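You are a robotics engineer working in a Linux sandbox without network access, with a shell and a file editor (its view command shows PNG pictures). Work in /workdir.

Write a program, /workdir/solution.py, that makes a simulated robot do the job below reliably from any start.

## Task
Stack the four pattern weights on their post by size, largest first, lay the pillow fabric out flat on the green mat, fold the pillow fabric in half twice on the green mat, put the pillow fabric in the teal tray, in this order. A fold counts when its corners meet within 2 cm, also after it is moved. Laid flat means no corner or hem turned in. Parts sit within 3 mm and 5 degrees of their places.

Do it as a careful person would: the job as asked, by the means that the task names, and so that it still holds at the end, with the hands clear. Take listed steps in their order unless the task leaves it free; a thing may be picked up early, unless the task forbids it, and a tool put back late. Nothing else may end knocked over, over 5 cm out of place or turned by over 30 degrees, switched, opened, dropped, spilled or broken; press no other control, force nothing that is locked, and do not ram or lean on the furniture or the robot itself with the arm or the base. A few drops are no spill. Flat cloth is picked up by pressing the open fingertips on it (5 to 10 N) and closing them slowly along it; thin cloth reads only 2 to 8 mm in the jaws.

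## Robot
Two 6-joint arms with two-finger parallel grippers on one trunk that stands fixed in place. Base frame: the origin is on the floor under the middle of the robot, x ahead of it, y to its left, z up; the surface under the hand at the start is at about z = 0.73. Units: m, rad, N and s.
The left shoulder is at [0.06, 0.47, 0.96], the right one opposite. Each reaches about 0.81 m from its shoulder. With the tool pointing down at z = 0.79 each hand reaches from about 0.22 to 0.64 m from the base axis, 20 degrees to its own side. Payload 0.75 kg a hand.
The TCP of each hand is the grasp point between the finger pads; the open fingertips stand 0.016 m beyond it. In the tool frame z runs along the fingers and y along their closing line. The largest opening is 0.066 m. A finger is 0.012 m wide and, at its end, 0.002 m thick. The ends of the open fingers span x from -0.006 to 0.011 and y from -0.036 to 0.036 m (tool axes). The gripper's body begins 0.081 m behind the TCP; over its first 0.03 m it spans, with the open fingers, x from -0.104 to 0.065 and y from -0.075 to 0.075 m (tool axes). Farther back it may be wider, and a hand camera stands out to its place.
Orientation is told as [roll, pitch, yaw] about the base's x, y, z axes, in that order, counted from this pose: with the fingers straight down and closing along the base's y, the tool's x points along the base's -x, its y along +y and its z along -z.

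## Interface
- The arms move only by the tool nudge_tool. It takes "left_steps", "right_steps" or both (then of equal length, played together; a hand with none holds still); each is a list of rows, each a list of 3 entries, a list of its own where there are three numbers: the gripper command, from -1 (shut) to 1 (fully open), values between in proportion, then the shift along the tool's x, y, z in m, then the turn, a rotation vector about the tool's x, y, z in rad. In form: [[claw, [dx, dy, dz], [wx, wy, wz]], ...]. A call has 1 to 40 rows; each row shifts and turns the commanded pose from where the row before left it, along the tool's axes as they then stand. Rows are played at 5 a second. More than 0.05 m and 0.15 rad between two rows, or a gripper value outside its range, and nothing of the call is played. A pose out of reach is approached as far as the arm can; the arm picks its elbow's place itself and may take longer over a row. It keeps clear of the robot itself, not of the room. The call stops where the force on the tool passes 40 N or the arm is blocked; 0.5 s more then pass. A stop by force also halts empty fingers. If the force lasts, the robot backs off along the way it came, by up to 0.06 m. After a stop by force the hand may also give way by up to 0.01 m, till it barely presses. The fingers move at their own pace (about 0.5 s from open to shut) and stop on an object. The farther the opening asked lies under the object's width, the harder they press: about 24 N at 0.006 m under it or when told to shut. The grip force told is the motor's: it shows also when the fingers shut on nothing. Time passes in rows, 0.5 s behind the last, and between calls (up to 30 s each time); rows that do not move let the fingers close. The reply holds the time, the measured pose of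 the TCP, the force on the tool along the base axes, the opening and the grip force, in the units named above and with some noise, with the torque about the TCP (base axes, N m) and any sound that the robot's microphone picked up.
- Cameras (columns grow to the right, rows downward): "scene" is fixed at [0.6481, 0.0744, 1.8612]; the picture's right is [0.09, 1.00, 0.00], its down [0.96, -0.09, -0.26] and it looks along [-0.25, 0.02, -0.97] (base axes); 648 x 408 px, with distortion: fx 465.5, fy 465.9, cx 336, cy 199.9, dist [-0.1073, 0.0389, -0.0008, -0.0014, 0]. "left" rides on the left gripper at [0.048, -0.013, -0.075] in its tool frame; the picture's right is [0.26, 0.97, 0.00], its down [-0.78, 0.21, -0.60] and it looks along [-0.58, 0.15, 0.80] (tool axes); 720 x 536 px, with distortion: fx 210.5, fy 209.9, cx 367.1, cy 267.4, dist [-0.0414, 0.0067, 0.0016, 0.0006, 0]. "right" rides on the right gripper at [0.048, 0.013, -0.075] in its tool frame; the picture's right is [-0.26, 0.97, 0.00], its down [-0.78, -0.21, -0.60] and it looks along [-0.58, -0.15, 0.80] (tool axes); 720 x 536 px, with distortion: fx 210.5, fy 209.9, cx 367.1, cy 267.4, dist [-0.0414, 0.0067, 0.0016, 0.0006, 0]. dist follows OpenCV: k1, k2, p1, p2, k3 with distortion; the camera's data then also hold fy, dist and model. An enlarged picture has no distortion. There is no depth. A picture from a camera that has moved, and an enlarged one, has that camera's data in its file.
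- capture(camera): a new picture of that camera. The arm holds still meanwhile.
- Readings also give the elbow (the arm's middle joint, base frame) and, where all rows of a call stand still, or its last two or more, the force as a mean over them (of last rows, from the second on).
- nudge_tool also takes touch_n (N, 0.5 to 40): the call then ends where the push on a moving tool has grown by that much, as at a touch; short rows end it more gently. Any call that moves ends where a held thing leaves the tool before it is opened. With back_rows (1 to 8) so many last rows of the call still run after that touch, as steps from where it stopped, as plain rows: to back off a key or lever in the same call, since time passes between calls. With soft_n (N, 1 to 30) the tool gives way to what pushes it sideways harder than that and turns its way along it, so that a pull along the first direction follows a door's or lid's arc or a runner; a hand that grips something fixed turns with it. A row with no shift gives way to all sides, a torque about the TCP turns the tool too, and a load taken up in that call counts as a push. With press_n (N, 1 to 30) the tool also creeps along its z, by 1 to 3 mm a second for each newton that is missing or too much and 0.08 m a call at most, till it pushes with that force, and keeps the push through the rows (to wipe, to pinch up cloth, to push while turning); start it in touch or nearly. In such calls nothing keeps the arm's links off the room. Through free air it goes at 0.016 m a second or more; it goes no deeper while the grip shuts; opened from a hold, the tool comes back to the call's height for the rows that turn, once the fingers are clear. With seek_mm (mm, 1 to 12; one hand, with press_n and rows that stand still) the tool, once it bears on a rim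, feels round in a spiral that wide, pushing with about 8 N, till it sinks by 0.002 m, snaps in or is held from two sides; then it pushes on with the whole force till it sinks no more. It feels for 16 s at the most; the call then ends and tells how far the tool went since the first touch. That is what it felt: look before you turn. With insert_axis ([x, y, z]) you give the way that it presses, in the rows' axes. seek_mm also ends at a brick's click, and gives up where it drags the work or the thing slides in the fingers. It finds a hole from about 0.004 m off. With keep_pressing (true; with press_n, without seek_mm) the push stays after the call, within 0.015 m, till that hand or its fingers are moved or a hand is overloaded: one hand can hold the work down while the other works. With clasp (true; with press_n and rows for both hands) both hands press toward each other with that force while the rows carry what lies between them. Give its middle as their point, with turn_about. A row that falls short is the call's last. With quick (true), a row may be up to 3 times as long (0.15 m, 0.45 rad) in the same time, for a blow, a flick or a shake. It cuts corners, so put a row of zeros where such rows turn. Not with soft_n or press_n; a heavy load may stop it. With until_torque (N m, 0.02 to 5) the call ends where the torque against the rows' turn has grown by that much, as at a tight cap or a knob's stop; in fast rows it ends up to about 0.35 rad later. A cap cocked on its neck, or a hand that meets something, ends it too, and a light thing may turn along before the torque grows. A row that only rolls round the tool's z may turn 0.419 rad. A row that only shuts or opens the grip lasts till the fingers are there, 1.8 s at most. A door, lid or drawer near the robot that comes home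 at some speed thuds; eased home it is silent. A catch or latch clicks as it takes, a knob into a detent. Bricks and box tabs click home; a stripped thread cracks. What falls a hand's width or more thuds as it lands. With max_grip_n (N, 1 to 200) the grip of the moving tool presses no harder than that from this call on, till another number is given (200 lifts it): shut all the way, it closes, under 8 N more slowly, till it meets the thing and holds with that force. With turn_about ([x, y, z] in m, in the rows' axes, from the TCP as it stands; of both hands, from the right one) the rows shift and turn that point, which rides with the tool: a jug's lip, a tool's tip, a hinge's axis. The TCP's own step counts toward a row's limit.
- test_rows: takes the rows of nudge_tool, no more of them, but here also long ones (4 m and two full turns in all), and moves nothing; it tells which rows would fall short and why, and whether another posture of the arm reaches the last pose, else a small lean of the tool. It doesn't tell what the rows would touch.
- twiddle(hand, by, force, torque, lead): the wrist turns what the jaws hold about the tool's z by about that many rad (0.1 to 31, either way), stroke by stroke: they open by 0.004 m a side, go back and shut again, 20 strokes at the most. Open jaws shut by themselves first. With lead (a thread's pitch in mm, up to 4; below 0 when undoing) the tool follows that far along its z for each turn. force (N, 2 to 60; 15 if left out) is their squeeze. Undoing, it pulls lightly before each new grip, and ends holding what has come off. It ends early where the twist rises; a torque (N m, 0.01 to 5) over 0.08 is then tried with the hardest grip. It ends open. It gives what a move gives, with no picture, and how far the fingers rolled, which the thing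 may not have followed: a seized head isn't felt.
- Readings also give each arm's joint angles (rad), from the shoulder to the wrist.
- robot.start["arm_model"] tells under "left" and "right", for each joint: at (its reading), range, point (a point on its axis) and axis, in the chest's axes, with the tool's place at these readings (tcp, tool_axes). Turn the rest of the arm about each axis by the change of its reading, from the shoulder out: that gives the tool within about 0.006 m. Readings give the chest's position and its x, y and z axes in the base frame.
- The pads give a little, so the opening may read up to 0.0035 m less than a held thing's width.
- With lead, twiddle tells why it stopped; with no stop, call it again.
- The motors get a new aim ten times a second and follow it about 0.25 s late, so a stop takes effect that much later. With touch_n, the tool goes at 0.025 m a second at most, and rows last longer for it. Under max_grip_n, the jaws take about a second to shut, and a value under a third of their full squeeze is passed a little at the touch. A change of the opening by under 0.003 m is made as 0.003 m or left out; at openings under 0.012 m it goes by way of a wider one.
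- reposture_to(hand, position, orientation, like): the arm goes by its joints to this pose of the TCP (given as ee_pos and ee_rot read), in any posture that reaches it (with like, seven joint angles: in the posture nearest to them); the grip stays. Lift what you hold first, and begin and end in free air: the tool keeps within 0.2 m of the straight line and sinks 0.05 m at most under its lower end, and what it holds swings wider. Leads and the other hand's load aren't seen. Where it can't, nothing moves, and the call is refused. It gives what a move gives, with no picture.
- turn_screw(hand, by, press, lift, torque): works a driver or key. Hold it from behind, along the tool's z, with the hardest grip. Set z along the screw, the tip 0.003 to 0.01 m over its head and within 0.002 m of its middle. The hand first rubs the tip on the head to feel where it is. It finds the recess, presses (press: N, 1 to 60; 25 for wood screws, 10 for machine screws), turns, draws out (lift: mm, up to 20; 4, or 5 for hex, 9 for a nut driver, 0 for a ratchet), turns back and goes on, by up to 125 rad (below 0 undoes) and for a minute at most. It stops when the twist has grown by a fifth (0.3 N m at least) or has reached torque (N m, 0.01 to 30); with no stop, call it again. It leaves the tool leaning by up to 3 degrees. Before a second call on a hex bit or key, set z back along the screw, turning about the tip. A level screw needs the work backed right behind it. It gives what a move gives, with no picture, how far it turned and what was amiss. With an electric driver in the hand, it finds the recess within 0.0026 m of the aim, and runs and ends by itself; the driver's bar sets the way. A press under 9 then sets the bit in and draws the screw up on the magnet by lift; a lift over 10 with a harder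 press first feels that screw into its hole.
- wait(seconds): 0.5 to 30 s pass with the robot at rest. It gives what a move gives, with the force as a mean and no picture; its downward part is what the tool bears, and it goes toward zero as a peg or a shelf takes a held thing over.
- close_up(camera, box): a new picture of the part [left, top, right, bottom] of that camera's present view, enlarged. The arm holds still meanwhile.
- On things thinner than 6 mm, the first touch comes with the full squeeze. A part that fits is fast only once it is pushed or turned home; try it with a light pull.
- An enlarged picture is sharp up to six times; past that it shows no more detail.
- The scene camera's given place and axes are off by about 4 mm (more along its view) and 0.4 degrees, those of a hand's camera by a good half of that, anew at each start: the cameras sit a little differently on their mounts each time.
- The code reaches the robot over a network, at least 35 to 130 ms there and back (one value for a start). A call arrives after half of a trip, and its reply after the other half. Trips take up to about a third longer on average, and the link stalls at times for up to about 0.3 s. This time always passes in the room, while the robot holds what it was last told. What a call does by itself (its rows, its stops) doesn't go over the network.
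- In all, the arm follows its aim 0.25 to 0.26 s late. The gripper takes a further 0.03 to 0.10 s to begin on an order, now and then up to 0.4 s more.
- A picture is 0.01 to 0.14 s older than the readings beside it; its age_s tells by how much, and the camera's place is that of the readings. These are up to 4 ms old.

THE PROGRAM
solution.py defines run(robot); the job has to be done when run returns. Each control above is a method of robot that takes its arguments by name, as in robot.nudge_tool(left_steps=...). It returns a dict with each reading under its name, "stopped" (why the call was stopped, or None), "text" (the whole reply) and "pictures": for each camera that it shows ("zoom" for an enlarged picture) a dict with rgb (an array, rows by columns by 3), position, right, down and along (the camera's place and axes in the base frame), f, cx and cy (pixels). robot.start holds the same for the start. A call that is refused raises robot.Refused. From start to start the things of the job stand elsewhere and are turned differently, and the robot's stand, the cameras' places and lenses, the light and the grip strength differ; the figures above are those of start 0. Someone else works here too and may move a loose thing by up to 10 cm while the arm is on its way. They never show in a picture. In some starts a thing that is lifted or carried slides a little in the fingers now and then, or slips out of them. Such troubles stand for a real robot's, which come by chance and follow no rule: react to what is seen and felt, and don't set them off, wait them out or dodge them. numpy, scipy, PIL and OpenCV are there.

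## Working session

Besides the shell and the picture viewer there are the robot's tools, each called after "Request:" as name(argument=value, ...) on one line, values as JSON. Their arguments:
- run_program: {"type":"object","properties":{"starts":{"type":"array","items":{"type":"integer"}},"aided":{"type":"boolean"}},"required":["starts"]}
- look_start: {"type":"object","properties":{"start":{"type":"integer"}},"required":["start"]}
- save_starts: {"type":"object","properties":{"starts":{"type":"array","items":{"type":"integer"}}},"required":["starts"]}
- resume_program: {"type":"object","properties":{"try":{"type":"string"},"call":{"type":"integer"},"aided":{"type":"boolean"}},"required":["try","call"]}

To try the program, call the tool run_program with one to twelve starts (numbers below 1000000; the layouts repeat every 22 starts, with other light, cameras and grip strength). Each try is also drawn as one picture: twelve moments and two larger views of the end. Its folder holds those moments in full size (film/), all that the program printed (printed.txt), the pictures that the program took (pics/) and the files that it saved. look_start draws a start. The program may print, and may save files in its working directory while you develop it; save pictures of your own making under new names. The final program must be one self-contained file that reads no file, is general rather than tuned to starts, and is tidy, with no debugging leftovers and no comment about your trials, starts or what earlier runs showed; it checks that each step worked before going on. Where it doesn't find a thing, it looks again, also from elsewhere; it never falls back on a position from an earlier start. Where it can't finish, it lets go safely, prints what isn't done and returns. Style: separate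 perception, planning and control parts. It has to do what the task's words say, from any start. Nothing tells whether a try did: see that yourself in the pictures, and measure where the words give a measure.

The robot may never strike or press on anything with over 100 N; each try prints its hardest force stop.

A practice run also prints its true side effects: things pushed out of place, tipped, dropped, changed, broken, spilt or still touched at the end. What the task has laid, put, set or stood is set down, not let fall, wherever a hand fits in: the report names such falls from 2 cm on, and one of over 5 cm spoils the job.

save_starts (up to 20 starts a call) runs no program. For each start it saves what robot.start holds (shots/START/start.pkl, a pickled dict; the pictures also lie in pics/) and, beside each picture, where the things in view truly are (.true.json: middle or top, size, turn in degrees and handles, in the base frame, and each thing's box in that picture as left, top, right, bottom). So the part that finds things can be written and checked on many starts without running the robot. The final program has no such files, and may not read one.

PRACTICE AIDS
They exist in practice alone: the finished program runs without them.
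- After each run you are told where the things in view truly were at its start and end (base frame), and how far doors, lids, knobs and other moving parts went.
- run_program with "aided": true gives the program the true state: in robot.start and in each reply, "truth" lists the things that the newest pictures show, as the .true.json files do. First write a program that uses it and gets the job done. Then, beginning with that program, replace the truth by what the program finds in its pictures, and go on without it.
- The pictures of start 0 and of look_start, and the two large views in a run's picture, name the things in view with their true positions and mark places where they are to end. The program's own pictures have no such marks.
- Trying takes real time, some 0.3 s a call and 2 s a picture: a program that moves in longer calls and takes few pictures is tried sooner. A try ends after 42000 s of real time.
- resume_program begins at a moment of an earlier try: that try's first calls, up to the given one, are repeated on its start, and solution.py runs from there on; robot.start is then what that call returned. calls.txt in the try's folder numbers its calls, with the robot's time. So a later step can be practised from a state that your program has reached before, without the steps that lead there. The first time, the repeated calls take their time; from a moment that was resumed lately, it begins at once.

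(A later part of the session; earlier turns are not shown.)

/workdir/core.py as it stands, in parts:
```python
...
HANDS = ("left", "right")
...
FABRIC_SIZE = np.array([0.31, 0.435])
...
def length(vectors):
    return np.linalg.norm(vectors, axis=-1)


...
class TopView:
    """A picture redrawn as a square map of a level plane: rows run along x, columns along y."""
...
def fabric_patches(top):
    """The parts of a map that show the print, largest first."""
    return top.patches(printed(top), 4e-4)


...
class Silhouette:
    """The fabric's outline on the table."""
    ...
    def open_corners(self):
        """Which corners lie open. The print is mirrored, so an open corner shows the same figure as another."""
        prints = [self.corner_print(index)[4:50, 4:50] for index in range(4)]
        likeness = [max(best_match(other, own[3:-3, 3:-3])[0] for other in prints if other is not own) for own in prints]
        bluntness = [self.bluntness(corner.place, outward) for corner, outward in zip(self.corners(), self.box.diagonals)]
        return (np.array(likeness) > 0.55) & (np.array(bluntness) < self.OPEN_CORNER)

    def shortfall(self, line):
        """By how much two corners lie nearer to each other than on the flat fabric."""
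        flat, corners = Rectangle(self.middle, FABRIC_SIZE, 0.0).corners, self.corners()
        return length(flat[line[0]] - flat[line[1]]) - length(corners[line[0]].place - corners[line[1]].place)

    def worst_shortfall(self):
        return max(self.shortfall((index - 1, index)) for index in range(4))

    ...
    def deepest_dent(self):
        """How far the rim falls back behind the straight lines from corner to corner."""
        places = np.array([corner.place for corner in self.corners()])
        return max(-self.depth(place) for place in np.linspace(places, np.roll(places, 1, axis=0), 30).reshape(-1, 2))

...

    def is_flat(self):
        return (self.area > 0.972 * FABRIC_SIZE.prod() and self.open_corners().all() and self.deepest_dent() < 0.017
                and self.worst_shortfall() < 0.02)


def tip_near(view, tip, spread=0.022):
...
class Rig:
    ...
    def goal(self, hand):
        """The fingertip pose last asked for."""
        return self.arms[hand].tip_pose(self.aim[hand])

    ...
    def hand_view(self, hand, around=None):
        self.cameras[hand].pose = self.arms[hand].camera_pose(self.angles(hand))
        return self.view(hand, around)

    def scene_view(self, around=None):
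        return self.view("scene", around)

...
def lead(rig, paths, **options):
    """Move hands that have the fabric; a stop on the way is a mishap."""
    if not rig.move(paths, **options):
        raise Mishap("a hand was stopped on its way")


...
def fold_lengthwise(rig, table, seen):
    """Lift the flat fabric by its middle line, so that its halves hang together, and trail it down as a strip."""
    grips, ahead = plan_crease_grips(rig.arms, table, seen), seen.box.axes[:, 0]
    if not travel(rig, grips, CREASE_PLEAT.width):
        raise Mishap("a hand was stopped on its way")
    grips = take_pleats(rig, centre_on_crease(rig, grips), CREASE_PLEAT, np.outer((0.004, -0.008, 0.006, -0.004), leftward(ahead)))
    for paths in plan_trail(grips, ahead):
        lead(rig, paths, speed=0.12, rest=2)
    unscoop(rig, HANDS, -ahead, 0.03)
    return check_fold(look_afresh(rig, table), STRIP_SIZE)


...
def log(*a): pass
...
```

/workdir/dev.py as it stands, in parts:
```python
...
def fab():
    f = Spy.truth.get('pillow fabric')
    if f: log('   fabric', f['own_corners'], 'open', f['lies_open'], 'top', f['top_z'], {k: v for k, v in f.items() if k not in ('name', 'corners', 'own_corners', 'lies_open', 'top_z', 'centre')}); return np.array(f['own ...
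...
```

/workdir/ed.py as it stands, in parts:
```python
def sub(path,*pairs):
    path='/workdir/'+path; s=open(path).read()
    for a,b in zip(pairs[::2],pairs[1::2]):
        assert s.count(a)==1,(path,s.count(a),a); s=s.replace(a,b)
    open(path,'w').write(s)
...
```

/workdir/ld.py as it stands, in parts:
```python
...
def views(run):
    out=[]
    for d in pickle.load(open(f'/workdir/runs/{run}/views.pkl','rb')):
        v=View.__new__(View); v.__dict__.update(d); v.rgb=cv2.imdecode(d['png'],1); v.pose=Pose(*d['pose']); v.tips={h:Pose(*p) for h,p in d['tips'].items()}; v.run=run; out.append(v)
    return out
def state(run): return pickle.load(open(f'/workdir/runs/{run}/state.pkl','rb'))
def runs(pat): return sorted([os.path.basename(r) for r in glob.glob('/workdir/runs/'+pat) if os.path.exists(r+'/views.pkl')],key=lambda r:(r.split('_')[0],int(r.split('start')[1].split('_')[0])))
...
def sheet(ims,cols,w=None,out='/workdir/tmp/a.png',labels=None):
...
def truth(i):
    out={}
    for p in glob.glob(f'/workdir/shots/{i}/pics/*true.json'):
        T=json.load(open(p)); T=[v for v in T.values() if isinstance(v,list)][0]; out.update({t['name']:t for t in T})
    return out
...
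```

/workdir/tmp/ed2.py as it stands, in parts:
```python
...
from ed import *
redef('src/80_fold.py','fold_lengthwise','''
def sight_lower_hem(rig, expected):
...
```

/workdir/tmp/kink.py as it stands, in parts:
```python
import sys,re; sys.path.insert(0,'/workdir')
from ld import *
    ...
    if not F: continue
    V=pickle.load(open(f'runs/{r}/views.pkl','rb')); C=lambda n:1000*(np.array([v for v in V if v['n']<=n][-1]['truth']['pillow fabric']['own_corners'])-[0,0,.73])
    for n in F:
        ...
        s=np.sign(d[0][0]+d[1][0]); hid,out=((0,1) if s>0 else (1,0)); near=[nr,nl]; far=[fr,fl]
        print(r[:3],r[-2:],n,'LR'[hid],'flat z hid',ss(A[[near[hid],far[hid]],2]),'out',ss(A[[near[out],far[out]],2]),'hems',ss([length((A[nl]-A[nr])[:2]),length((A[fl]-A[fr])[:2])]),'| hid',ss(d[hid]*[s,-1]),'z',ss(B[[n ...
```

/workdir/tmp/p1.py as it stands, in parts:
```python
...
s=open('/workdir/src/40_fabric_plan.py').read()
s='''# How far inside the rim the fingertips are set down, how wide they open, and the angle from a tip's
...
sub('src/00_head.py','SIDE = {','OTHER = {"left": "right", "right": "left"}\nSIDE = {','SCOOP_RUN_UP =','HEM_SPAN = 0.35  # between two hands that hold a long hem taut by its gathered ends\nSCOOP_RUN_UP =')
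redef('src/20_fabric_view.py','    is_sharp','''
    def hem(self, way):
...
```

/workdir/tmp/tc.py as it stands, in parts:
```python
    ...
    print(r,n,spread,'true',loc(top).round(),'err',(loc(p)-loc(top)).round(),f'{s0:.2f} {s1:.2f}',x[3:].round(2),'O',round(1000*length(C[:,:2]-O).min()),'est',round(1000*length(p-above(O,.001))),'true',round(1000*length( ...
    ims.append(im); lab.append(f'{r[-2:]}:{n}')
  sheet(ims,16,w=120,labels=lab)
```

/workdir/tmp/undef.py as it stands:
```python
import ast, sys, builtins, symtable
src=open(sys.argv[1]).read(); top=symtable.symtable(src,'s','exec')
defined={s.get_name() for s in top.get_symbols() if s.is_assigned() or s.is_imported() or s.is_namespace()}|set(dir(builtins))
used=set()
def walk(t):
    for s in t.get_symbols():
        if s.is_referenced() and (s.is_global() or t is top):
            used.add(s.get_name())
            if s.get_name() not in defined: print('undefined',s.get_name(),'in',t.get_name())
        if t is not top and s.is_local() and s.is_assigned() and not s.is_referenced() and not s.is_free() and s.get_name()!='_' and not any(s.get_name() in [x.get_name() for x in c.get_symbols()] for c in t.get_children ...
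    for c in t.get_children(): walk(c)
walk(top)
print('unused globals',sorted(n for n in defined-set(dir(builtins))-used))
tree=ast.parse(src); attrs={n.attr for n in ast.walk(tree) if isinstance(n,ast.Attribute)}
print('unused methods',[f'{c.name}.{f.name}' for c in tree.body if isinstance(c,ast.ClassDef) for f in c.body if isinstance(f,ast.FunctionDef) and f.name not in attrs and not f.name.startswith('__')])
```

```bash
cd /workdir && sed -i "s/'LR'\[hid\],'flat z hid'/'LR'[hid],'c%d'%near[hid],'flat z hid'/" tmp/kink.py && python3 tmp/kink.py 151 152 | awk '{print $1,$2,$3,$4,$5,$0}' | sed -E 's/^(\S+ \S+ \S+ \S+ \S+).*flat z hid(.*) out.*hems.*\| hid(.*) out.*/\1 \2 \3/' ; for a in 151_start62:540 151_start65:1080 152_start70:349; do r=${a%:*}; n=${a#*:}; echo == $a; awk -v n=$n '{c=substr($1,2)+0; if (c>=n && c<=n+50) print}' runs/$r/log.txt | grep -E "NOTE|fabric" | cut -c1-170 | head -12; done
cat > tmp/hid.py <<'EOF'
import sys; sys.path.insert(0,'/workdir')
from ld import *
ims=[];lab=[]
for a in sys.argv[1:]:
    r,ns,k=a.split(':'); V=views(r); off=state(r)['keep']['off']
    for n in map(int,ns.split(',')):
        v=[v for v in V if v.n<=n and v.kind=='scene_view'][-1]; C=np.array(v.truth['pillow fabric']['own_corners'])+off
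        t=TopView(v,C[int(k),:2],0.09,0.00045,0.003); im=t.rgb.copy()
        for j,c in enumerate(C):
            q=tuple(int(x) for x in ((c[:2]-t.origin)/t.step)[::-1]); cv2.circle(im,q,2,(0,0,255),-1); cv2.putText(im,f'{j}:{1000*(c[2]-.73):.0f}',(q[0]+4,q[1]),0,0.45,(0,255,255),1,cv2.LINE_AA)
        ims.append(im); lab.append(f'{r[-2:]}:{n}')
sheet(ims,4,labels=lab)
EOF
python3 tmp/hid.py 151_start62:512,529:3 151_start65:1052,1069:3 152_start70:321,338:3 151_start57:401,418:3
```

```text
151 57 117 R c1  [  1,  1]  [ 12,  5] z [  1,  1]
151 57 401 R c3  [  1,  3]  [ 39, 27] z [  0,  1]
151 58 177 R c1  [  1,  1]  [  8,  9] z [  1,  1]
151 58 470 L c1  [  3,  5]  [ 15,  2] z [  1,  5]
151 58 761 L c1  [  2,  2]  [ 10,  5] z [  1,  3]
151 59 152 R c1  [  1,  1]  [  4,  4] z [  1,  1]
151 59 563 L c1  [  6,  1]  [ 13,  2] z [  1,  1]
151 60 118 R c1  [  1,  1]  [ 11,  4] z [  1,  1]
151 60 529 R c3  [  2,  9]  [ 10, 10] z [  1, 10]
151 61 134 L c3  [  1,  1]  [  8, -1] z [  1,  1]
151 61 411 L c1  [ 11,  4]  [  5,  9] z [  1,  9]
151 62 130 R c1  [  2,  1]  [ 11,  7] z [  1,  1]
151 62 512 R c3  [  7,  8]  [ 22, -5] z [  1,  7]
151 63 119 R c1  [  1,  1]  [ 13,  0] z [  1,  1]
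151 63 402 R c3  [  1,  7]  [  9, -3] z [  1,  7]
151 64 241 R c1  [  1,  1]  [ 15, -1] z [ 11,  5]
151 64 525 L c1  [  8,  2]  [ 13,  7] z [  1,  2]
151 65 805 L c3  [  1,  3]  [  7,  1] z [  1,  4]
151 65 1052 L c3  [  1,  1]  [ 27, 12] z [  6,  1]
151 66 709 L c3  [ 17,  1]  [  6, -2] z [  1,  2]
151 67 200 R c1  [  1,  1]  [ 10,  3] z [  1,  1]
151 68 106 R c1  [  1,  1]  [ 11,  4] z [  1,  2]
152 69 360 R c1  [  1,  1]  [  7,  5] z [  1,  1]
152 70 321 L c3  [  7,  6]  [ 28, 11] z [  1,  6]
152 71 284 R c1  [  1,  1]  [  3,  3] z [  1,  2]
152 75 214 R c1  [  1,  1]  [ 11,  3] z [  1,  1]
152 77 225 R c1  [  1,  1]  [ 18,-13] z [  5,  1]
152 78 255 R c1  [  1,  1]  [ 14,  3] z [  1,  1]
152 79 214 R c1  [  1,  1]  [ 12,  3] z [  1,  1]
152 80 390 L c3  [  1,  1]  [ 12, -5] z [  1,  1]
== 151_start62:540
[540 823s 3127r] NOTE near [-9,-1,0]
[550 834s 3194r]    fabric [[0.52, -0.062, 0.737], [0.237, -0.082, 0.942], [0.23, -0.084, 0.915], [0.497, -0.067, 0.731]] open 0.35 top 0.942 {}
[550 834s 3194r] NOTE end [508,19]
[552 840s 3231r] NOTE [-32,7,45] [-39,5,17]
[554 842s 3246r] NOTE [-33,11,51] [-50,6,37]
[556 845s 3253r] NOTE [9,9,3] [2,8,17]
[566 862s 3283r]    fabric [[0.52, -0.062, 0.738], [0.506, -0.059, 0.737], [0.5, -0.061, 0.74], [0.497, -0.068, 0.731]] open 0.26 top 0.771 {}
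[566 862s 3283r] NOTE FOLD[24,[14,0,8],[0,4,7],[-6,2,10],[-9,-6,1]]
[566 862s 3283r] NOTE size [6,8] 1.031
[566 862s 3283r] NOTE beyond [[-2,2],[-1,0],[0,-1]] [[-1,-1],[13,4],[19,3],[22,-4]]
[577 880s 3342r]    fabric [[0.275, -0.069, 0.737], [0.28, -0.057, 0.736], [0.278, -0.051, 0.741], [0.273, -0.048, 0.731]] open 0.26 top 0.771 {}
[577 880s 3342r] NOTE FOLD[21,[-2,-13,7],[4,-1,6],[2,5,11],[-4,8,1]]
== 151_start65:1080
[1080 1524s 5316r] NOTE near [-13,0,-12]
[1090 1535s 5366r]    fabric [[0.52, 0.082, 0.731], [0.238, 0.098, 0.941], [0.228, 0.101, 0.916], [0.493, 0.07, 0.735]] open 0.35 top 0.941 {}
[1090 1535s 5366r] NOTE end [515,12]
[1092 1540s 5391r] NOTE [-24,12,38] [-33,15,13]
[1094 1543s 5403r] NOTE [-24,11,34] [-48,8,24]
[1096 1545s 5411r] NOTE [20,7,-3] [-8,12,22]
[1105 1565s 5444r]    fabric [[0.544, 0.064, 0.731], [0.534, 0.067, 0.732], [0.508, 0.075, 0.756], [0.514, 0.057, 0.734]] open 0.27 top 0.767 {}
[1105 1565s 5444r] NOTE FOLD[45,[19,-2,1],[9,1,2],[-17,9,26],[-11,-9,4]]
[1105 1565s 5444r] NOTE size [12,9] 1.049
[1105 1565s 5444r] NOTE beyond [[-26,18],[-25,16],[21,-3]] [[-28,16],[-17,14],[9,8],[2,25]]
[1105 1565s 5444r] NOTE MISHAP the strip's end has fallen beyond the other one
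[1109 1569s 5449r]    fabric [[0.544, 0.064, 0.731], [0.534, 0.067, 0.732], [0.508, 0.075, 0.756], [0.514, 0.057, 0.734]] open 0.27 top 0.767 {}
== 152_start70:349
[349 475s 1223r] NOTE near [-11,1,-5]
[359 486s 1281r]    fabric [[0.514, 0.09, 0.737], [0.227, 0.056, 0.935], [0.219, 0.069, 0.916], [0.483, 0.075, 0.731]] open 0.35 top 0.937 {}
[359 486s 1281r] NOTE end [517,18]
[361 492s 1305r] NOTE [-21,0,39] [-30,12,19]
[363 494s 1315r] NOTE [-61,4,26] [-50,12,7]
[365 496s 1321r] NOTE [-60,6,25] [-49,13,8]
[375 512s 1343r]    fabric [[0.515, 0.084, 0.735], [0.42, 0.076, 0.755], [0.431, 0.084, 0.738], [0.48, 0.072, 0.731]] open 0.26 top 0.773 {}
[375 512s 1343r] NOTE FOLD[97,[54,5,5],[-42,-3,25],[-30,5,8],[18,-7,1]]
[375 512s 1343r] NOTE size [13,4] 1.012
[375 512s 1343r] NOTE beyond [[-2,8],[-2,8],[0,7]] [[-2,8],[93,7],[82,0],[34,17]]
[386 529s 1391r]    fabric [[0.456, -0.093, 0.736], [0.443, 0.001, 0.754], [0.453, -0.01, 0.738], [0.443, -0.06, 0.731]] open 0.26 top 0.771 {}
[386 529s 1391r] NOTE FOLD[96,[7,-52,6],[-6,42,24],[4,30,8],[-6,-20,1]]
```

View /workdir/tmp/a.png

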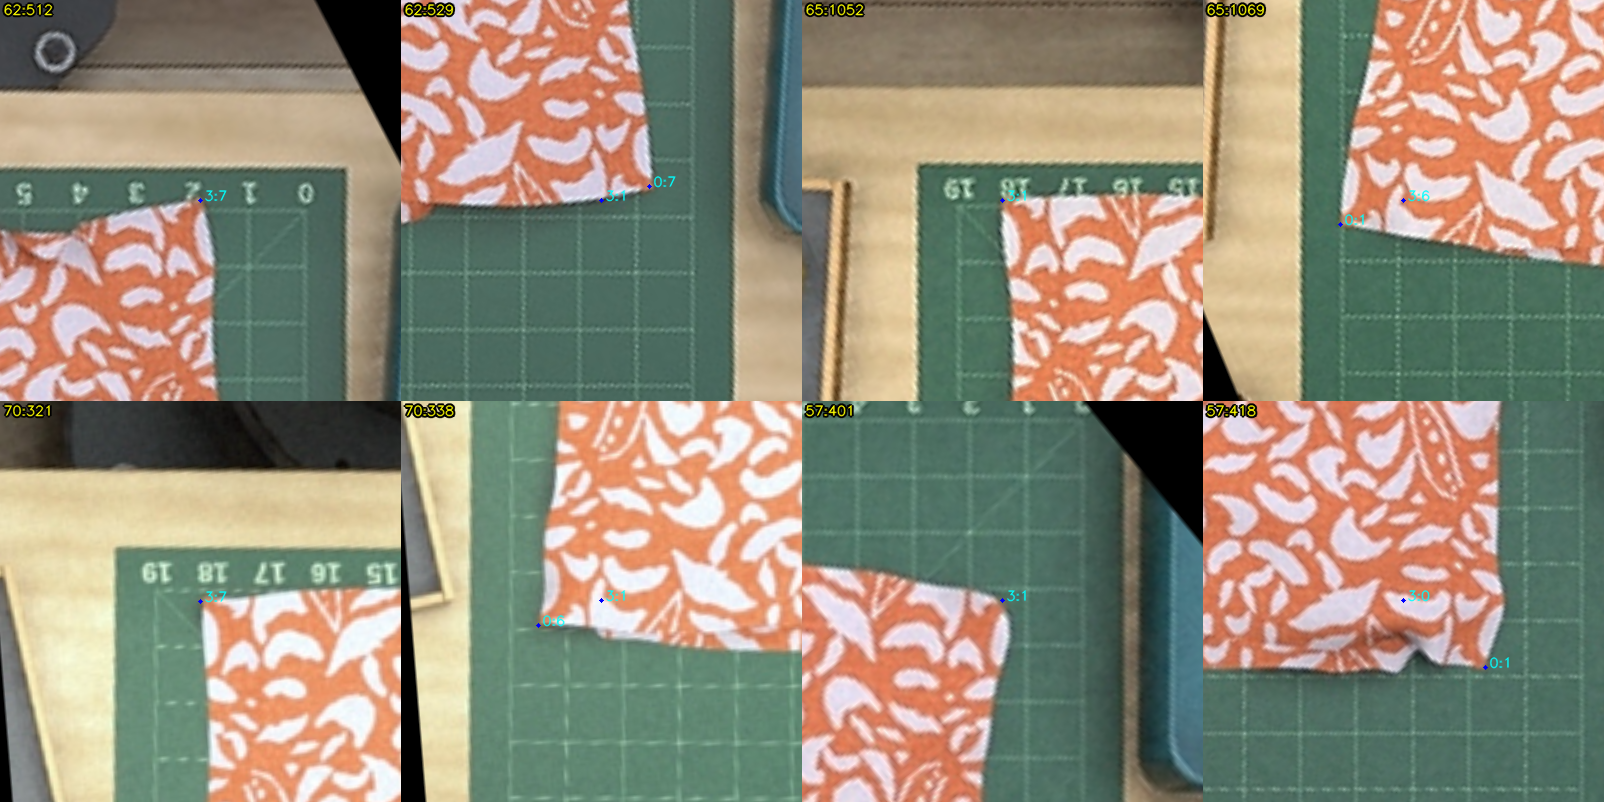

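```bash
cd /workdir && cat > tmp/ed1.py <<'EOF'
import sys; sys.path.insert(0,'/workdir')
from ed import *
sub('src/20_fabric_view.py',
'''    def is_flat(self):
        return (self.area > 0.972 * FABRIC_SIZE.prod() and self.open_corners().all() and self.deepest_dent() < 0.017
                and self.worst_shortfall() < 0.02)
''','''    def is_flat(self):
        """The near hem has to be the straightest, as the first fold will hide it."""
        return (self.area > 0.972 * FABRIC_SIZE.prod() and self.open_corners().all() and self.deepest_dent() < 0.017
                and self.worst_shortfall() < 0.02 and self.shortfall(self.HEMS[-1]) < 0.013)
''')
sub('src/80_fold.py',
'''        lead(rig, paths, speed=0.12, rest=2)
''','''        lead(rig, paths, speed=0.12, rest=2)
        if rig.goal("left").point[2] > 0.85: [rig.hand_view(h) for h in HANDS]; log('HANG', fab())  #dev
''')
EOF
python3 tmp/ed1.py && sed -i "s/log('HANG', fab())/log('HANG'); fab()/" src/80_fold.py && ./mk.py && cat > tmp/flatchk.py <<'EOF'
import sys; sys.path.insert(0,'/workdir')
from ld import *
import core
for r in runs('151_*')+runs('152_*'):
    L=open(f'runs/{r}/log.txt').read().splitlines(); F=[int(l[1:].split()[0]) for l in L if 'NOTE FLAT' in l]
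    if not F: continue
    V=views(r); out=[]
    for n in F:
        v=[v for v in V if v.n<=n][-1]; C=np.array(v.truth['pillow fabric']['own_corners']); t=TopView(v,C[:,:2].mean(0),0.33,0.001,0.003); s=Silhouette(t,fabric_patches(t)[0])
        k=np.argsort(C[:,0]); out.append((n,round(1000*s.shortfall(s.HEMS[-1])),round(435-1000*length((C[k[0]]-C[k[1]])[:2]))))
    print(r,out)
EOF
python3 tmp/flatchk.py; grep -n "def relate\|def shot\|def note_gap" -A6 dev.py | head -40; cat tmp/nf.sh
```

```text
151_start57 [(117, 11, 8), (401, 7, 6)]
151_start58 [(177, 10, 4), (470, 5, 1), (761, 9, 6)]
151_start59 [(152, 1, -2), (563, 9, 7)]
151_start60 [(118, 8, 6), (529, 5, 3)]
151_start61 [(134, 8, 5), (411, 11, 7)]
151_start62 [(130, 5, 4), (512, 16, 15)]
151_start63 [(119, 11, 8), (402, 8, 6)]
151_start64 [(241, 1, 0), (525, 4, 5)]
151_start65 [(805, 9, 7), (1052, 6, 4)]
151_start66 [(709, 8, 10)]
151_start67 [(200, 3, 1)]
151_start68 [(106, 3, 0)]
152_start69 [(360, 3, 1)]
152_start70 [(321, 4, 2)]
152_start71 [(284, 7, 5)]
152_start75 [(214, 4, 1)]
152_start77 [(225, 5, 0)]
152_start78 [(255, 7, 5)]
152_start79 [(214, 2, -1)]
152_start80 [(390, 9, 5)]
151:def relate():
152-    if not Spy.truth: return
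153-    C=TC3(); k=np.argsort(C[:,0]); mv=sorted(k[:2],key=lambda i:C[i,2]); low=mv[0]; st=sorted(k[2:],key=lambda i:abs(i-low)==2)
154-    KEEP['rel']=[(st[1],st[0]),(mv[1],st[0]),(mv[0],st[0])]; log('NOTE near',ss(C[mv[0]]-C[mv[1]]))
155:def shot(rig,h):
156-    if not Spy.truth: return
157-    rig.hand_view(h); C=TC3(); log('NOTE',*[ss(C[a]-C[b]) for a,b in KEEP['rel'][1:]])
158-
159:def note_gap(corner,Q):
160-    loc=lambda q:1000*np.r_[corner.axes@(q[:2]-Q[1,:2]),q[2]-TABLE_Z]; wide=lambda C:round(1000*length(C[:,None]-C[None]).max())
161-    if Spy.truth: C=TC3()/1000+KEEP['off']; log('NOTE gap',wide(Q),ss(loc(Q[0])),'true',wide(C),ss([loc(c) for c in C]))
162-    else: log('NOTE gap',wide(Q),ss([loc(c) for c in Q]))
#!/bin/bash
# fold-related notes only
for d in /workdir/runs/$1_start*; do echo "== ${d##*/}"; awk '/NOTE FLAT/{on=1} on||/MISHAP|FAILED|STOP.*force|Trace/{print} /MISHAP/{on=0}' $d/log.txt | grep -E "NOTE|PINCH|STOP|Trace|Error" | grep -vE "left the tool|NOTE P |NOTE P$" | sed -E 's/^\[([0-9]+) [0-9]+s [0-9]+r\] */\1 /; s/NOTE //; s/stopped in row [0-9]+ //; s/; the commanded.*//; s/PINCHED (.)[a-z]+ 0.00/P\1/; s/the force on the tool passed its limit at/F/; s/\(the readings.*//; s/^[0-9]+ (size|P[lr]|axis|near|end|\[|in )/\1/' | cut -c1-110 | tr '\n' '|'; echo; done
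```

```bash
cd /workdir && sed -i 's/self.shortfall(self.HEMS\[-1\]) < 0.013/self.shortfall(self.HEMS[-1]) < 0.014/' src/20_fabric_view.py && ./v.sh e38.py "dict(weights=1,limit=1800)" && python3 tmp/undef.py solution.py | grep -v "unused" | head
```

```text
undefined STATE in restore
undefined FIRST_FOLD in swing_test
```

Request:
run_program(starts=[91,92,93,94,95,96,98,99,166,168,171,174], aided=true)

```text
start 91: the program ran to its end; ended at 462 s after 343 calls; force stops 0; side effects: none; picture: runs/154_start91/film.png
truly, at the start (base frame, m): weight post middle [0.569, -0.28, 0.772], turned -178.0 degrees; large pattern weight middle [0.437, -0.342, 0.744], turned -105.0 degrees; medium pattern weight middle [0.365, -0.253, 0.744], turned -105.0 degrees; small pattern weight middle [0.331, -0.317, 0.744], turned -63.0 degrees; tiny pattern weight middle [0.457, -0.268, 0.744], turned -105.0 degrees; pillow fabric middle [0.679, 0.483, 0.753], its own corners [[0.743, 0.588, 0.745], [0.573, 0.554, 0.739], [0.599, 0.382, 0.739], [0.798, 0.424, 0.747]], 28% lying open; green mat top [0.475, 0.075, 0.73], turned 90.0 degrees; fabric tray top [0.384, 0.413, 0.734], turned -91.0 degrees; pattern weight tray middle [0.399, -0.301, 0.736], turned -105.0 degrees
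truly, at the end (base frame, m): weight post middle [0.567, -0.281, 0.772], turned -178.0 degrees; large pattern weight middle [0.566, -0.281, 0.751], turned -105.0 degrees; medium pattern weight middle [0.566, -0.282, 0.765], turned -116.0 degrees; small pattern weight middle [0.566, -0.281, 0.779], turned -52.0 degrees; tiny pattern weight middle [0.566, -0.282, 0.793], turned -128.0 degrees; pillow fabric middle [0.394, 0.398, 0.738], its own corners [[0.315, 0.301, 0.738], [0.319, 0.302, 0.735], [0.315, 0.299, 0.735], [0.315, 0.298, 0.736]], 27% lying open; green mat top [0.475, 0.075, 0.73], turned 90.0 degrees; fabric tray top [0.384, 0.413, 0.734], turned -91.0 degrees; teal tray middle [0.384, 0.413, 0.75], turned -91.0 degrees; remnant basket middle [0.681, 0.48, 0.76], turned -80.0 degrees; pattern weight tray middle [0.399, -0.301, 0.736], turned -105.0 degrees

start 92: the program ran to its end; ended at 1497 s after 1050 calls; force stops 0; side effects: none; picture: runs/154_start92/film.png
truly, at the start (base frame, m): weight post middle [0.562, -0.352, 0.772], turned 2.0 degrees; large pattern weight middle [0.422, -0.427, 0.744], turned 68.0 degrees; medium pattern weight middle [0.326, -0.364, 0.744], turned -77.0 degrees; small pattern weight middle [0.344, -0.44, 0.744], turned -77.0 degrees; tiny pattern weight middle [0.415, -0.334, 0.744], turned -77.0 degrees; pillow fabric middle [0.63, 0.399, 0.753], its own corners [[0.716, 0.488, 0.745], [0.543, 0.492, 0.739], [0.53, 0.319, 0.739], [0.733, 0.315, 0.747]], 27% lying open; green mat top [0.475, -0.025, 0.73], turned 90.0 degrees; fabric tray top [0.368, 0.356, 0.734], turned -88.0 degrees; pattern weight tray middle [0.38, -0.39, 0.736], turned -77.0 degrees; teal tray middle [0.368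, 0.356, 0.75], turned -88.0 degrees
truly, at the end (base frame, m): weight post middle [0.561, -0.352, 0.772], turned 2.0 degrees; large pattern weight middle [0.561, -0.353, 0.751], turned 124.0 degrees; medium pattern weight middle [0.561, -0.353, 0.765], turned -26.0 degrees; small pattern weight middle [0.561, -0.353, 0.779], turned -77.0 degrees; tiny pattern weight middle [0.562, -0.353, 0.793], turned -14.0 degrees; pillow fabric middle [0.361, 0.334, 0.738], its own corners [[0.44, 0.232, 0.736], [0.438, 0.237, 0.737], [0.444, 0.24, 0.748], [0.44, 0.236, 0.735]], 26% lying open; green mat top [0.475, -0.025, 0.73], turned 90.0 degrees; fabric tray top [0.368, 0.356, 0.734], turned -88.0 degrees; teal tray middle [0.368, 0.356, 0.75], turned -88.0 degrees; remnant basket middle [0.631, 0.396, 0.76], turned -93.0 degrees; pattern weight tray middle [0.38, -0.39, 0.736], turned -77.0 degrees

start 93: the program ran to its end; ended at 1961 s after 1279 calls; force stops 0; side effects: none; picture: runs/154_start93/film.png
truly, at the start (base frame, m): weight post middle [0.574, -0.277, 0.772], turned -60.0 degrees; large pattern weight middle [0.428, -0.377, 0.744], turned -82.0 degrees; medium pattern weight middle [0.344, -0.328, 0.744], turned -149.0 degrees; small pattern weight middle [0.337, -0.4, 0.744], turned -82.0 degrees; tiny pattern weight middle [0.419, -0.289, 0.744], turned 31.0 degrees; pillow fabric middle [0.681, 0.434, 0.753], its own corners [[0.752, 0.535, 0.745], [0.58, 0.512, 0.739], [0.594, 0.339, 0.739], [0.795, 0.367, 0.747]], 27% lying open; green mat top [0.475, 0.025, 0.73], turned 90.0 degrees; fabric tray top [0.385, 0.412, 0.734], turned -86.0 degrees; teal tray middle [0.385, 0.412, 0.75], turned -86.0 degrees;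 pattern weight tray middle [0.377, -0.354, 0.736], turned -82.0 degrees
truly, at the end (base frame, m): weight post middle [0.573, -0.279, 0.772], turned -57.0 degrees; large pattern weight middle [0.572, -0.279, 0.751], turned -80.0 degrees; medium pattern weight middle [0.573, -0.279, 0.765], turned -144.0 degrees; small pattern weight middle [0.573, -0.278, 0.779], turned -98.0 degrees; tiny pattern weight middle [0.573, -0.279, 0.793], turned -42.0 degrees; pillow fabric middle [0.414, 0.025, 0.736], its own corners [[0.521, 0.09, 0.735], [0.508, 0.074, 0.733], [0.508, 0.091, 0.738], [0.512, 0.089, 0.731]], 26% lying open; green mat top [0.475, 0.025, 0.73], turned 90.0 degrees; fabric tray top [0.385, 0.412, 0.734], turned -86.0 degrees; pattern weight tray middle [0.377, -0.353, 0.736], turned -82.0 degrees; teal tray middle [0.385, 0.412, 0.75], turned -86.0 degrees

start 94: the program ran to its end; ended at 548 s after 403 calls; force stops 0; side effects: none; picture: runs/154_start94/film.png
truly, at the start (base frame, m): weight post middle [0.544, -0.309, 0.772], turned -153.0 degrees; large pattern weight middle [0.416, -0.442, 0.744], turned -94.0 degrees; medium pattern weight middle [0.328, -0.367, 0.744], turned -94.0 degrees; small pattern weight middle [0.325, -0.453, 0.744], turned -151.0 degrees; tiny pattern weight middle [0.421, -0.365, 0.744], turned -94.0 degrees; pillow fabric middle [0.656, 0.329, 0.753], its own corners [[0.773, 0.368, 0.745], [0.621, 0.452, 0.739], [0.53, 0.303, 0.739], [0.709, 0.207, 0.747]], 27% lying open; green mat top [0.475, -0.025, 0.73], turned 90.0 degrees; fabric tray top [0.366, 0.381, 0.734], turned -96.0 degrees; pattern weight tray middle [0.371, -0.409, 0.736], turned -94.0 degrees
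truly, at the end (base frame, m): weight post middle [0.543, -0.309, 0.772], turned -153.0 degrees; large pattern weight middle [0.544, -0.309, 0.751], turned -94.0 degrees; medium pattern weight middle [0.543, -0.309, 0.765], turned -111.0 degrees; small pattern weight middle [0.543, -0.31, 0.779], turned -178.0 degrees; tiny pattern weight middle [0.543, -0.31, 0.793], turned -123.0 degrees; pillow fabric middle [0.377, 0.38, 0.738], its own corners [[0.289, 0.286, 0.741], [0.3, 0.288, 0.735], [0.296, 0.279, 0.737], [0.293, 0.287, 0.736]], 27% lying open; green mat top [0.475, -0.025, 0.73], turned 90.0 degrees; fabric tray top [0.366, 0.381, 0.734], turned -96.0 degrees; teal tray middle [0.366, 0.381, 0.75], turned -96.0 degrees; remnant basket middle [0.655, 0.326, 0.76], turned -120.0 degrees; pattern weight tray middle [0.371, -0.409, 0.736], turned -94.0 degrees

start 95: the program ran to its end; ended at 537 s after 361 calls; force stops 0; side effects: none; picture: runs/154_start95/film.png
truly, at the start (base frame, m): weight post middle [0.573, -0.366, 0.772], turned 131.0 degrees; large pattern weight middle [0.403, -0.447, 0.744], turned -94.0 degrees; medium pattern weight middle [0.324, -0.37, 0.744], turned 111.0 degrees; small pattern weight middle [0.325, -0.443, 0.744], turned 1.0 degrees; tiny pattern weight middle [0.408, -0.371, 0.744], turned -94.0 degrees; pillow fabric middle [0.65, 0.318, 0.753], its own corners [[0.746, 0.395, 0.745], [0.574, 0.422, 0.739], [0.54, 0.251, 0.739], [0.741, 0.222, 0.747]], 27% lying open; green mat top [0.475, -0.025, 0.73], turned 90.0 degrees; fabric tray top [0.394, 0.366, 0.734], turned -94.0 degrees; pattern weight tray middle [0.358, -0.414, 0.736], turned -94.0 degrees; teal tray middle [0.394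, 0.366, 0.75], turned -94.0 degrees
truly, at the end (base frame, m): weight post middle [0.572, -0.366, 0.772], turned 131.0 degrees; large pattern weight middle [0.572, -0.366, 0.751], turned -94.0 degrees; medium pattern weight middle [0.571, -0.366, 0.765], turned 71.0 degrees; small pattern weight middle [0.572, -0.367, 0.779], turned 0.0 degrees; tiny pattern weight middle [0.573, -0.366, 0.793], turned -127.0 degrees; pillow fabric middle [0.399, 0.356, 0.738], its own corners [[0.305, 0.27, 0.738], [0.321, 0.263, 0.735], [0.315, 0.259, 0.735], [0.309, 0.266, 0.736]], 27% lying open; green mat top [0.475, -0.025, 0.73], turned 90.0 degrees; fabric tray top [0.394, 0.366, 0.734], turned -94.0 degrees; teal tray middle [0.394, 0.366, 0.75], turned -94.0 degrees; remnant basket middle [0.65, 0.315, 0.76], turned -100.0 degrees; pattern weight tray middle [0.358, -0.414, 0.736], turned -94.0 degrees

start 96: the program ran to its end; ended at 1865 s after 1365 calls; force stops 0; side effects: none; picture: runs/154_start96/film.png
truly, at the start (base frame, m): weight post middle [0.56, -0.364, 0.772], turned -36.0 degrees; large pattern weight middle [0.422, -0.431, 0.744], turned -90.0 degrees; medium pattern weight middle [0.329, -0.364, 0.744], turned -90.0 degrees; small pattern weight middle [0.329, -0.442, 0.744], turned -90.0 degrees; tiny pattern weight middle [0.407, -0.353, 0.744], turned -172.0 degrees; pillow fabric middle [0.647, 0.311, 0.753], its own corners [[0.718, 0.412, 0.745], [0.546, 0.39, 0.739], [0.56, 0.217, 0.739], [0.761, 0.244, 0.747]], 28% lying open; green mat top [0.475, -0.025, 0.73], turned 90.0 degrees; fabric tray top [0.398, 0.363, 0.734], turned -87.0 degrees; pattern weight tray middle [0.375, -0.401, 0.736], turned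 -90.0 degrees
truly, at the end (base frame, m): weight post middle [0.559, -0.364, 0.772], turned -36.0 degrees; large pattern weight middle [0.558, -0.365, 0.751], turned -90.0 degrees; medium pattern weight middle [0.558, -0.365, 0.765], turned -119.0 degrees; small pattern weight middle [0.558, -0.365, 0.779], turned -113.0 degrees; tiny pattern weight middle [0.559, -0.365, 0.793], turned 143.0 degrees; pillow fabric middle [0.467, -0.038, 0.732], its own corners [[0.621, -0.257, 0.733], [0.615, 0.15, 0.744], [0.332, 0.178, 0.731], [0.312, -0.241, 0.731]], 94% lying open; green mat top [0.475, -0.025, 0.73], turned 90.0 degrees; fabric tray top [0.398, 0.363, 0.734], turned -87.0 degrees; teal tray middle [0.398, 0.363, 0.75], turned -87.0 degrees; pattern weight tray middle [0.375, -0.401, 0.736], turned -90.0 degrees

start 98: the program ran to its end; ended at 1849 s after 1305 calls; force stops 6, the hardest at 50 N; side effects: none; picture: runs/154_start98/film.png
truly, at the start (base frame, m): weight post middle [0.583, -0.274, 0.772], turned 79.0 degrees; large pattern weight middle [0.467, -0.388, 0.744], turned -84.0 degrees; medium pattern weight middle [0.367, -0.329, 0.744], turned -84.0 degrees; small pattern weight middle [0.375, -0.407, 0.744], turned -84.0 degrees; tiny pattern weight middle [0.477, -0.314, 0.744], turned 145.0 degrees; pillow fabric middle [0.664, 0.413, 0.753], its own corners [[0.736, 0.513, 0.745], [0.564, 0.493, 0.739], [0.577, 0.319, 0.739], [0.778, 0.345, 0.747]], 27% lying open; green mat top [0.525, 0.025, 0.73], turned 90.0 degrees; fabric tray top [0.407, 0.382, 0.734], turned -88.0 degrees; pattern weight tray middle [0.417, -0.363, 0.736], turned -84.0 degrees; teal tray middle [0.407, 0.382, 0.75], turned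 -88.0 degrees
truly, at the end (base frame, m): weight post middle [0.583, -0.274, 0.772], turned 79.0 degrees; large pattern weight middle [0.582, -0.275, 0.751], turned -84.0 degrees; medium pattern weight middle [0.583, -0.274, 0.765], turned -115.0 degrees; small pattern weight middle [0.583, -0.274, 0.779], turned -107.0 degrees; tiny pattern weight middle [0.583, -0.274, 0.793], turned 156.0 degrees; pillow fabric middle [0.506, 0.001, 0.732], its own corners [[0.678, -0.208, 0.738], [0.639, 0.216, 0.746], [0.338, 0.197, 0.731], [0.379, -0.219, 0.743]], 97% lying open; green mat top [0.525, 0.025, 0.73], turned 90.0 degrees; fabric tray top [0.407, 0.382, 0.734], turned -88.0 degrees; teal tray middle [0.407, 0.382, 0.75], turned -88.0 degrees; pattern weight tray middle [0.417, -0.363, 0.736], turned -84.0 degrees

start 99: the program ran to its end; ended at 1874 s after 1309 calls; force stops 0; side effects: none; picture: runs/154_start99/film.png
truly, at the start (base frame, m): weight post middle [0.55, -0.311, 0.772], turned -159.0 degrees; large pattern weight middle [0.385, -0.442, 0.744], turned -89.0 degrees; medium pattern weight middle [0.291, -0.375, 0.744], turned -89.0 degrees; small pattern weight middle [0.277, -0.453, 0.744], turned -16.0 degrees; tiny pattern weight middle [0.394, -0.366, 0.744], turned 1.0 degrees; pillow fabric middle [0.659, 0.388, 0.753], its own corners [[0.718, 0.496, 0.745], [0.55, 0.454, 0.739], [0.584, 0.284, 0.739], [0.78, 0.334, 0.747]], 27% lying open; green mat top [0.475, -0.025, 0.73], turned 90.0 degrees; fabric tray top [0.379, 0.34, 0.734], turned -80.0 degrees; pattern weight tray middle [0.338, -0.413, 0.736], turned -89.0 degrees; teal tray middle [0.379, 0.34, 0.75], turned -80.0 degrees
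truly, at the end (base frame, m): weight post middle [0.549, -0.312, 0.772], turned -158.0 degrees; large pattern weight middle [0.549, -0.312, 0.751], turned -88.0 degrees; medium pattern weight middle [0.549, -0.311, 0.765], turned -113.0 degrees; small pattern weight middle [0.55, -0.312, 0.779], turned -15.0 degrees; tiny pattern weight middle [0.548, -0.312, 0.793], turned 1.0 degrees; pillow fabric middle [0.467, -0.058, 0.732], its own corners [[0.276, 0.138, 0.734], [0.355, -0.271, 0.731], [0.642, -0.257, 0.735], [0.564, 0.155, 0.746]], 96% lying open; green mat top [0.475, -0.025, 0.73], turned 90.0 degrees; fabric tray top [0.379, 0.34, 0.734], turned -80.0 degrees; teal tray middle [0.379, 0.34, 0.75], turned -80.0 degrees; pattern weight tray middle [0.337, -0.413, 0.736], turned -89.0 degrees

start 166: the program ran to its end; ended at 1807 s after 1297 calls; force stops 0; side effects: pillow fabric is still touched; picture: runs/154_start166/film.png
truly, at the start (base frame, m): weight post middle [0.611, -0.281, 0.772], turned -6.0 degrees; large pattern weight middle [0.476, -0.364, 0.744], turned -85.0 degrees; medium pattern weight middle [0.377, -0.305, 0.744], turned -85.0 degrees; small pattern weight middle [0.385, -0.383, 0.744], turned -85.0 degrees; tiny pattern weight middle [0.455, -0.307, 0.744], turned 6.0 degrees; pillow fabric middle [0.657, 0.45, 0.753], its own corners [[0.732, 0.547, 0.745], [0.56, 0.533, 0.739], [0.566, 0.359, 0.739], [0.767, 0.377, 0.747]], 27% lying open; green mat top [0.525, 0.025, 0.73], turned 90.0 degrees; fabric tray top [0.406, 0.435, 0.734], turned -88.0 degrees; pattern weight tray middle [0.427, -0.339, 0.736], turned -85.0 degrees; teal tray middle [0.406, 0.435, 0.75], turned -88.0 degrees
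truly, at the end (base frame, m): weight post middle [0.61, -0.281, 0.772], turned -6.0 degrees; large pattern weight middle [0.611, -0.281, 0.751], turned -56.0 degrees; medium pattern weight middle [0.61, -0.281, 0.765], turned -117.0 degrees; small pattern weight middle [0.61, -0.281, 0.779], turned -85.0 degrees; tiny pattern weight middle [0.611, -0.281, 0.793], turned 5.0 degrees; pillow fabric middle [0.413, -0.002, 0.741], its own corners [[0.519, -0.159, 0.739], [0.451, 0.19, 0.732], [0.336, 0.165, 0.761], [0.348, -0.19, 0.765]], 57% lying open; green mat top [0.525, 0.025, 0.73], turned 90.0 degrees; fabric tray top [0.406, 0.435, 0.734], turned -88.0 degrees; pattern weight tray middle [0.427, -0.339, 0.736], turned -85.0 degrees; teal tray middle [0.406, 0.435, 0.75], turned -88.0 degrees

start 168: the program ran to its end; ended at 1844 s after 1249 calls; force stops 0; side effects: pillow fabric is still touched; picture: runs/154_start168/film.png
truly, at the start (base frame, m): weight post middle [0.539, -0.326, 0.772], turned -24.0 degrees; large pattern weight middle [0.376, -0.44, 0.744], turned -41.0 degrees; medium pattern weight middle [0.298, -0.362, 0.744], turned -91.0 degrees; small pattern weight middle [0.296, -0.44, 0.744], turned -91.0 degrees; tiny pattern weight middle [0.367, -0.345, 0.744], turned 179.0 degrees; pillow fabric middle [0.627, 0.394, 0.753], its own corners [[0.733, 0.456, 0.745], [0.567, 0.507, 0.739], [0.509, 0.343, 0.739], [0.703, 0.286, 0.747]], 28% lying open; green mat top [0.475, -0.025, 0.73], turned 90.0 degrees; fabric tray top [0.37, 0.39, 0.734], turned -90.0 degrees; teal tray middle [0.37, 0.39, 0.75], turned -90.0 degrees; pattern weight tray middle [0.343, -0.401, 0.736], turned -91.0 degrees
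truly, at the end (base frame, m): weight post middle [0.538, -0.327, 0.772], turned -24.0 degrees; large pattern weight middle [0.537, -0.327, 0.751], turned -70.0 degrees; medium pattern weight middle [0.537, -0.327, 0.765], turned -119.0 degrees; small pattern weight middle [0.537, -0.327, 0.779], turned -108.0 degrees; tiny pattern weight middle [0.537, -0.327, 0.793], turned 122.0 degrees; pillow fabric middle [0.406, -0.001, 0.739], its own corners [[0.31, 0.189, 0.731], [0.476, -0.076, 0.731], [0.342, -0.25, 0.731], [0.562, 0.12, 0.731]], 49% lying open; green mat top [0.475, -0.025, 0.73], turned 90.0 degrees; fabric tray top [0.37, 0.39, 0.734], turned -90.0 degrees; teal tray middle [0.37, 0.39, 0.75], turned -90.0 degrees; pattern weight tray middle [0.343, -0.401, 0.736], turned -91.0 degrees; remnant basket middle [0.627, 0.391, 0.76], turned -108.0 degrees

start 171: the program ran to its end; ended at 1812 s after 1286 calls; force stops 0; side effects: pillow fabric is still touched; picture: runs/154_start171/film.png
truly, at the start (base frame, m): weight post middle [0.508, -0.39, 0.772], turned -176.0 degrees; large pattern weight middle [0.38, -0.424, 0.744], turned -101.0 degrees; medium pattern weight middle [0.302, -0.36, 0.744], turned -94.0 degrees; small pattern weight middle [0.297, -0.438, 0.744], turned -94.0 degrees; tiny pattern weight middle [0.396, -0.358, 0.744], turned -94.0 degrees; pillow fabric middle [0.654, 0.332, 0.753], its own corners [[0.769, 0.375, 0.745], [0.615, 0.454, 0.739], [0.529, 0.303, 0.739], [0.71, 0.212, 0.747]], 27% lying open; green mat top [0.475, -0.025, 0.73], turned 90.0 degrees; fabric tray top [0.365, 0.376, 0.734], turned -93.0 degrees; pattern weight tray middle [0.346, -0.401, 0.736], turned -94.0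 degrees; teal tray middle [0.365, 0.376, 0.75], turned -93.0 degrees
truly, at the end (base frame, m): weight post middle [0.495, -0.318, 0.772], turned -176.0 degrees; large pattern weight middle [0.494, -0.318, 0.751], turned -101.0 degrees; medium pattern weight middle [0.495, -0.318, 0.765], turned -116.0 degrees; small pattern weight middle [0.495, -0.318, 0.779], turned -106.0 degrees; tiny pattern weight middle [0.494, -0.318, 0.793], turned -129.0 degrees; pillow fabric middle [0.353, 0.021, 0.738], its own corners [[0.299, -0.102, 0.731], [0.297, -0.081, 0.732], [0.29, -0.075, 0.734], [0.323, -0.049, 0.73]], 26% lying open; green mat top [0.475, -0.025, 0.73], turned 90.0 degrees; fabric tray top [0.365, 0.376, 0.734], turned -93.0 degrees; teal tray middle [0.365, 0.376, 0.75], turned -93.0 degrees; pattern weight tray middle [0.346, -0.401, 0.736], turned -94.0 degrees; remnant basket middle [0.653, 0.329, 0.76], turned -118.0 degrees

start 174: the program ran to its end; ended at 1819 s after 1282 calls; force stops 0; side effects: none; picture: runs/154_start174/film.png
truly, at the start (base frame, m): weight post middle [0.549, -0.414, 0.772], turned -23.0 degrees; large pattern weight middle [0.388, -0.441, 0.744], turned -93.0 degrees; medium pattern weight middle [0.299, -0.368, 0.744], turned -93.0 degrees; small pattern weight middle [0.295, -0.446, 0.744], turned -93.0 degrees; tiny pattern weight middle [0.365, -0.366, 0.744], turned 6.0 degrees; pillow fabric middle [0.628, 0.343, 0.753], its own corners [[0.723, 0.421, 0.745], [0.551, 0.446, 0.739], [0.519, 0.274, 0.739], [0.72, 0.248, 0.747]], 28% lying open; green mat top [0.475, -0.025, 0.73], turned 90.0 degrees; fabric tray top [0.377, 0.359, 0.734], turned -86.0 degrees; pattern weight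 tray middle [0.343, -0.409, 0.736], turned -93.0 degrees
truly, at the end (base frame, m): weight post middle [0.549, -0.413, 0.772], turned -23.0 degrees; large pattern weight middle [0.549, -0.413, 0.751], turned -94.0 degrees; medium pattern weight middle [0.549, -0.413, 0.765], turned -122.0 degrees; small pattern weight middle [0.549, -0.413, 0.779], turned -128.0 degrees; tiny pattern weight middle [0.549, -0.413, 0.793], turned -22.0 degrees; pillow fabric middle [0.475, -0.062, 0.732], its own corners [[0.326, -0.288, 0.736], [0.313, 0.147, 0.731], [0.619, 0.155, 0.731], [0.621, -0.27, 0.744]], 97% lying open; green mat top [0.475, -0.025, 0.73], turned 90.0 degrees; fabric tray top [0.377, 0.359, 0.734], turned -86.0 degrees; teal tray middle [0.377, 0.359, 0.75], turned -86.0 degrees; pattern weight tray middle [0.343, -0.409, 0.736], turned -93.0 degrees
```

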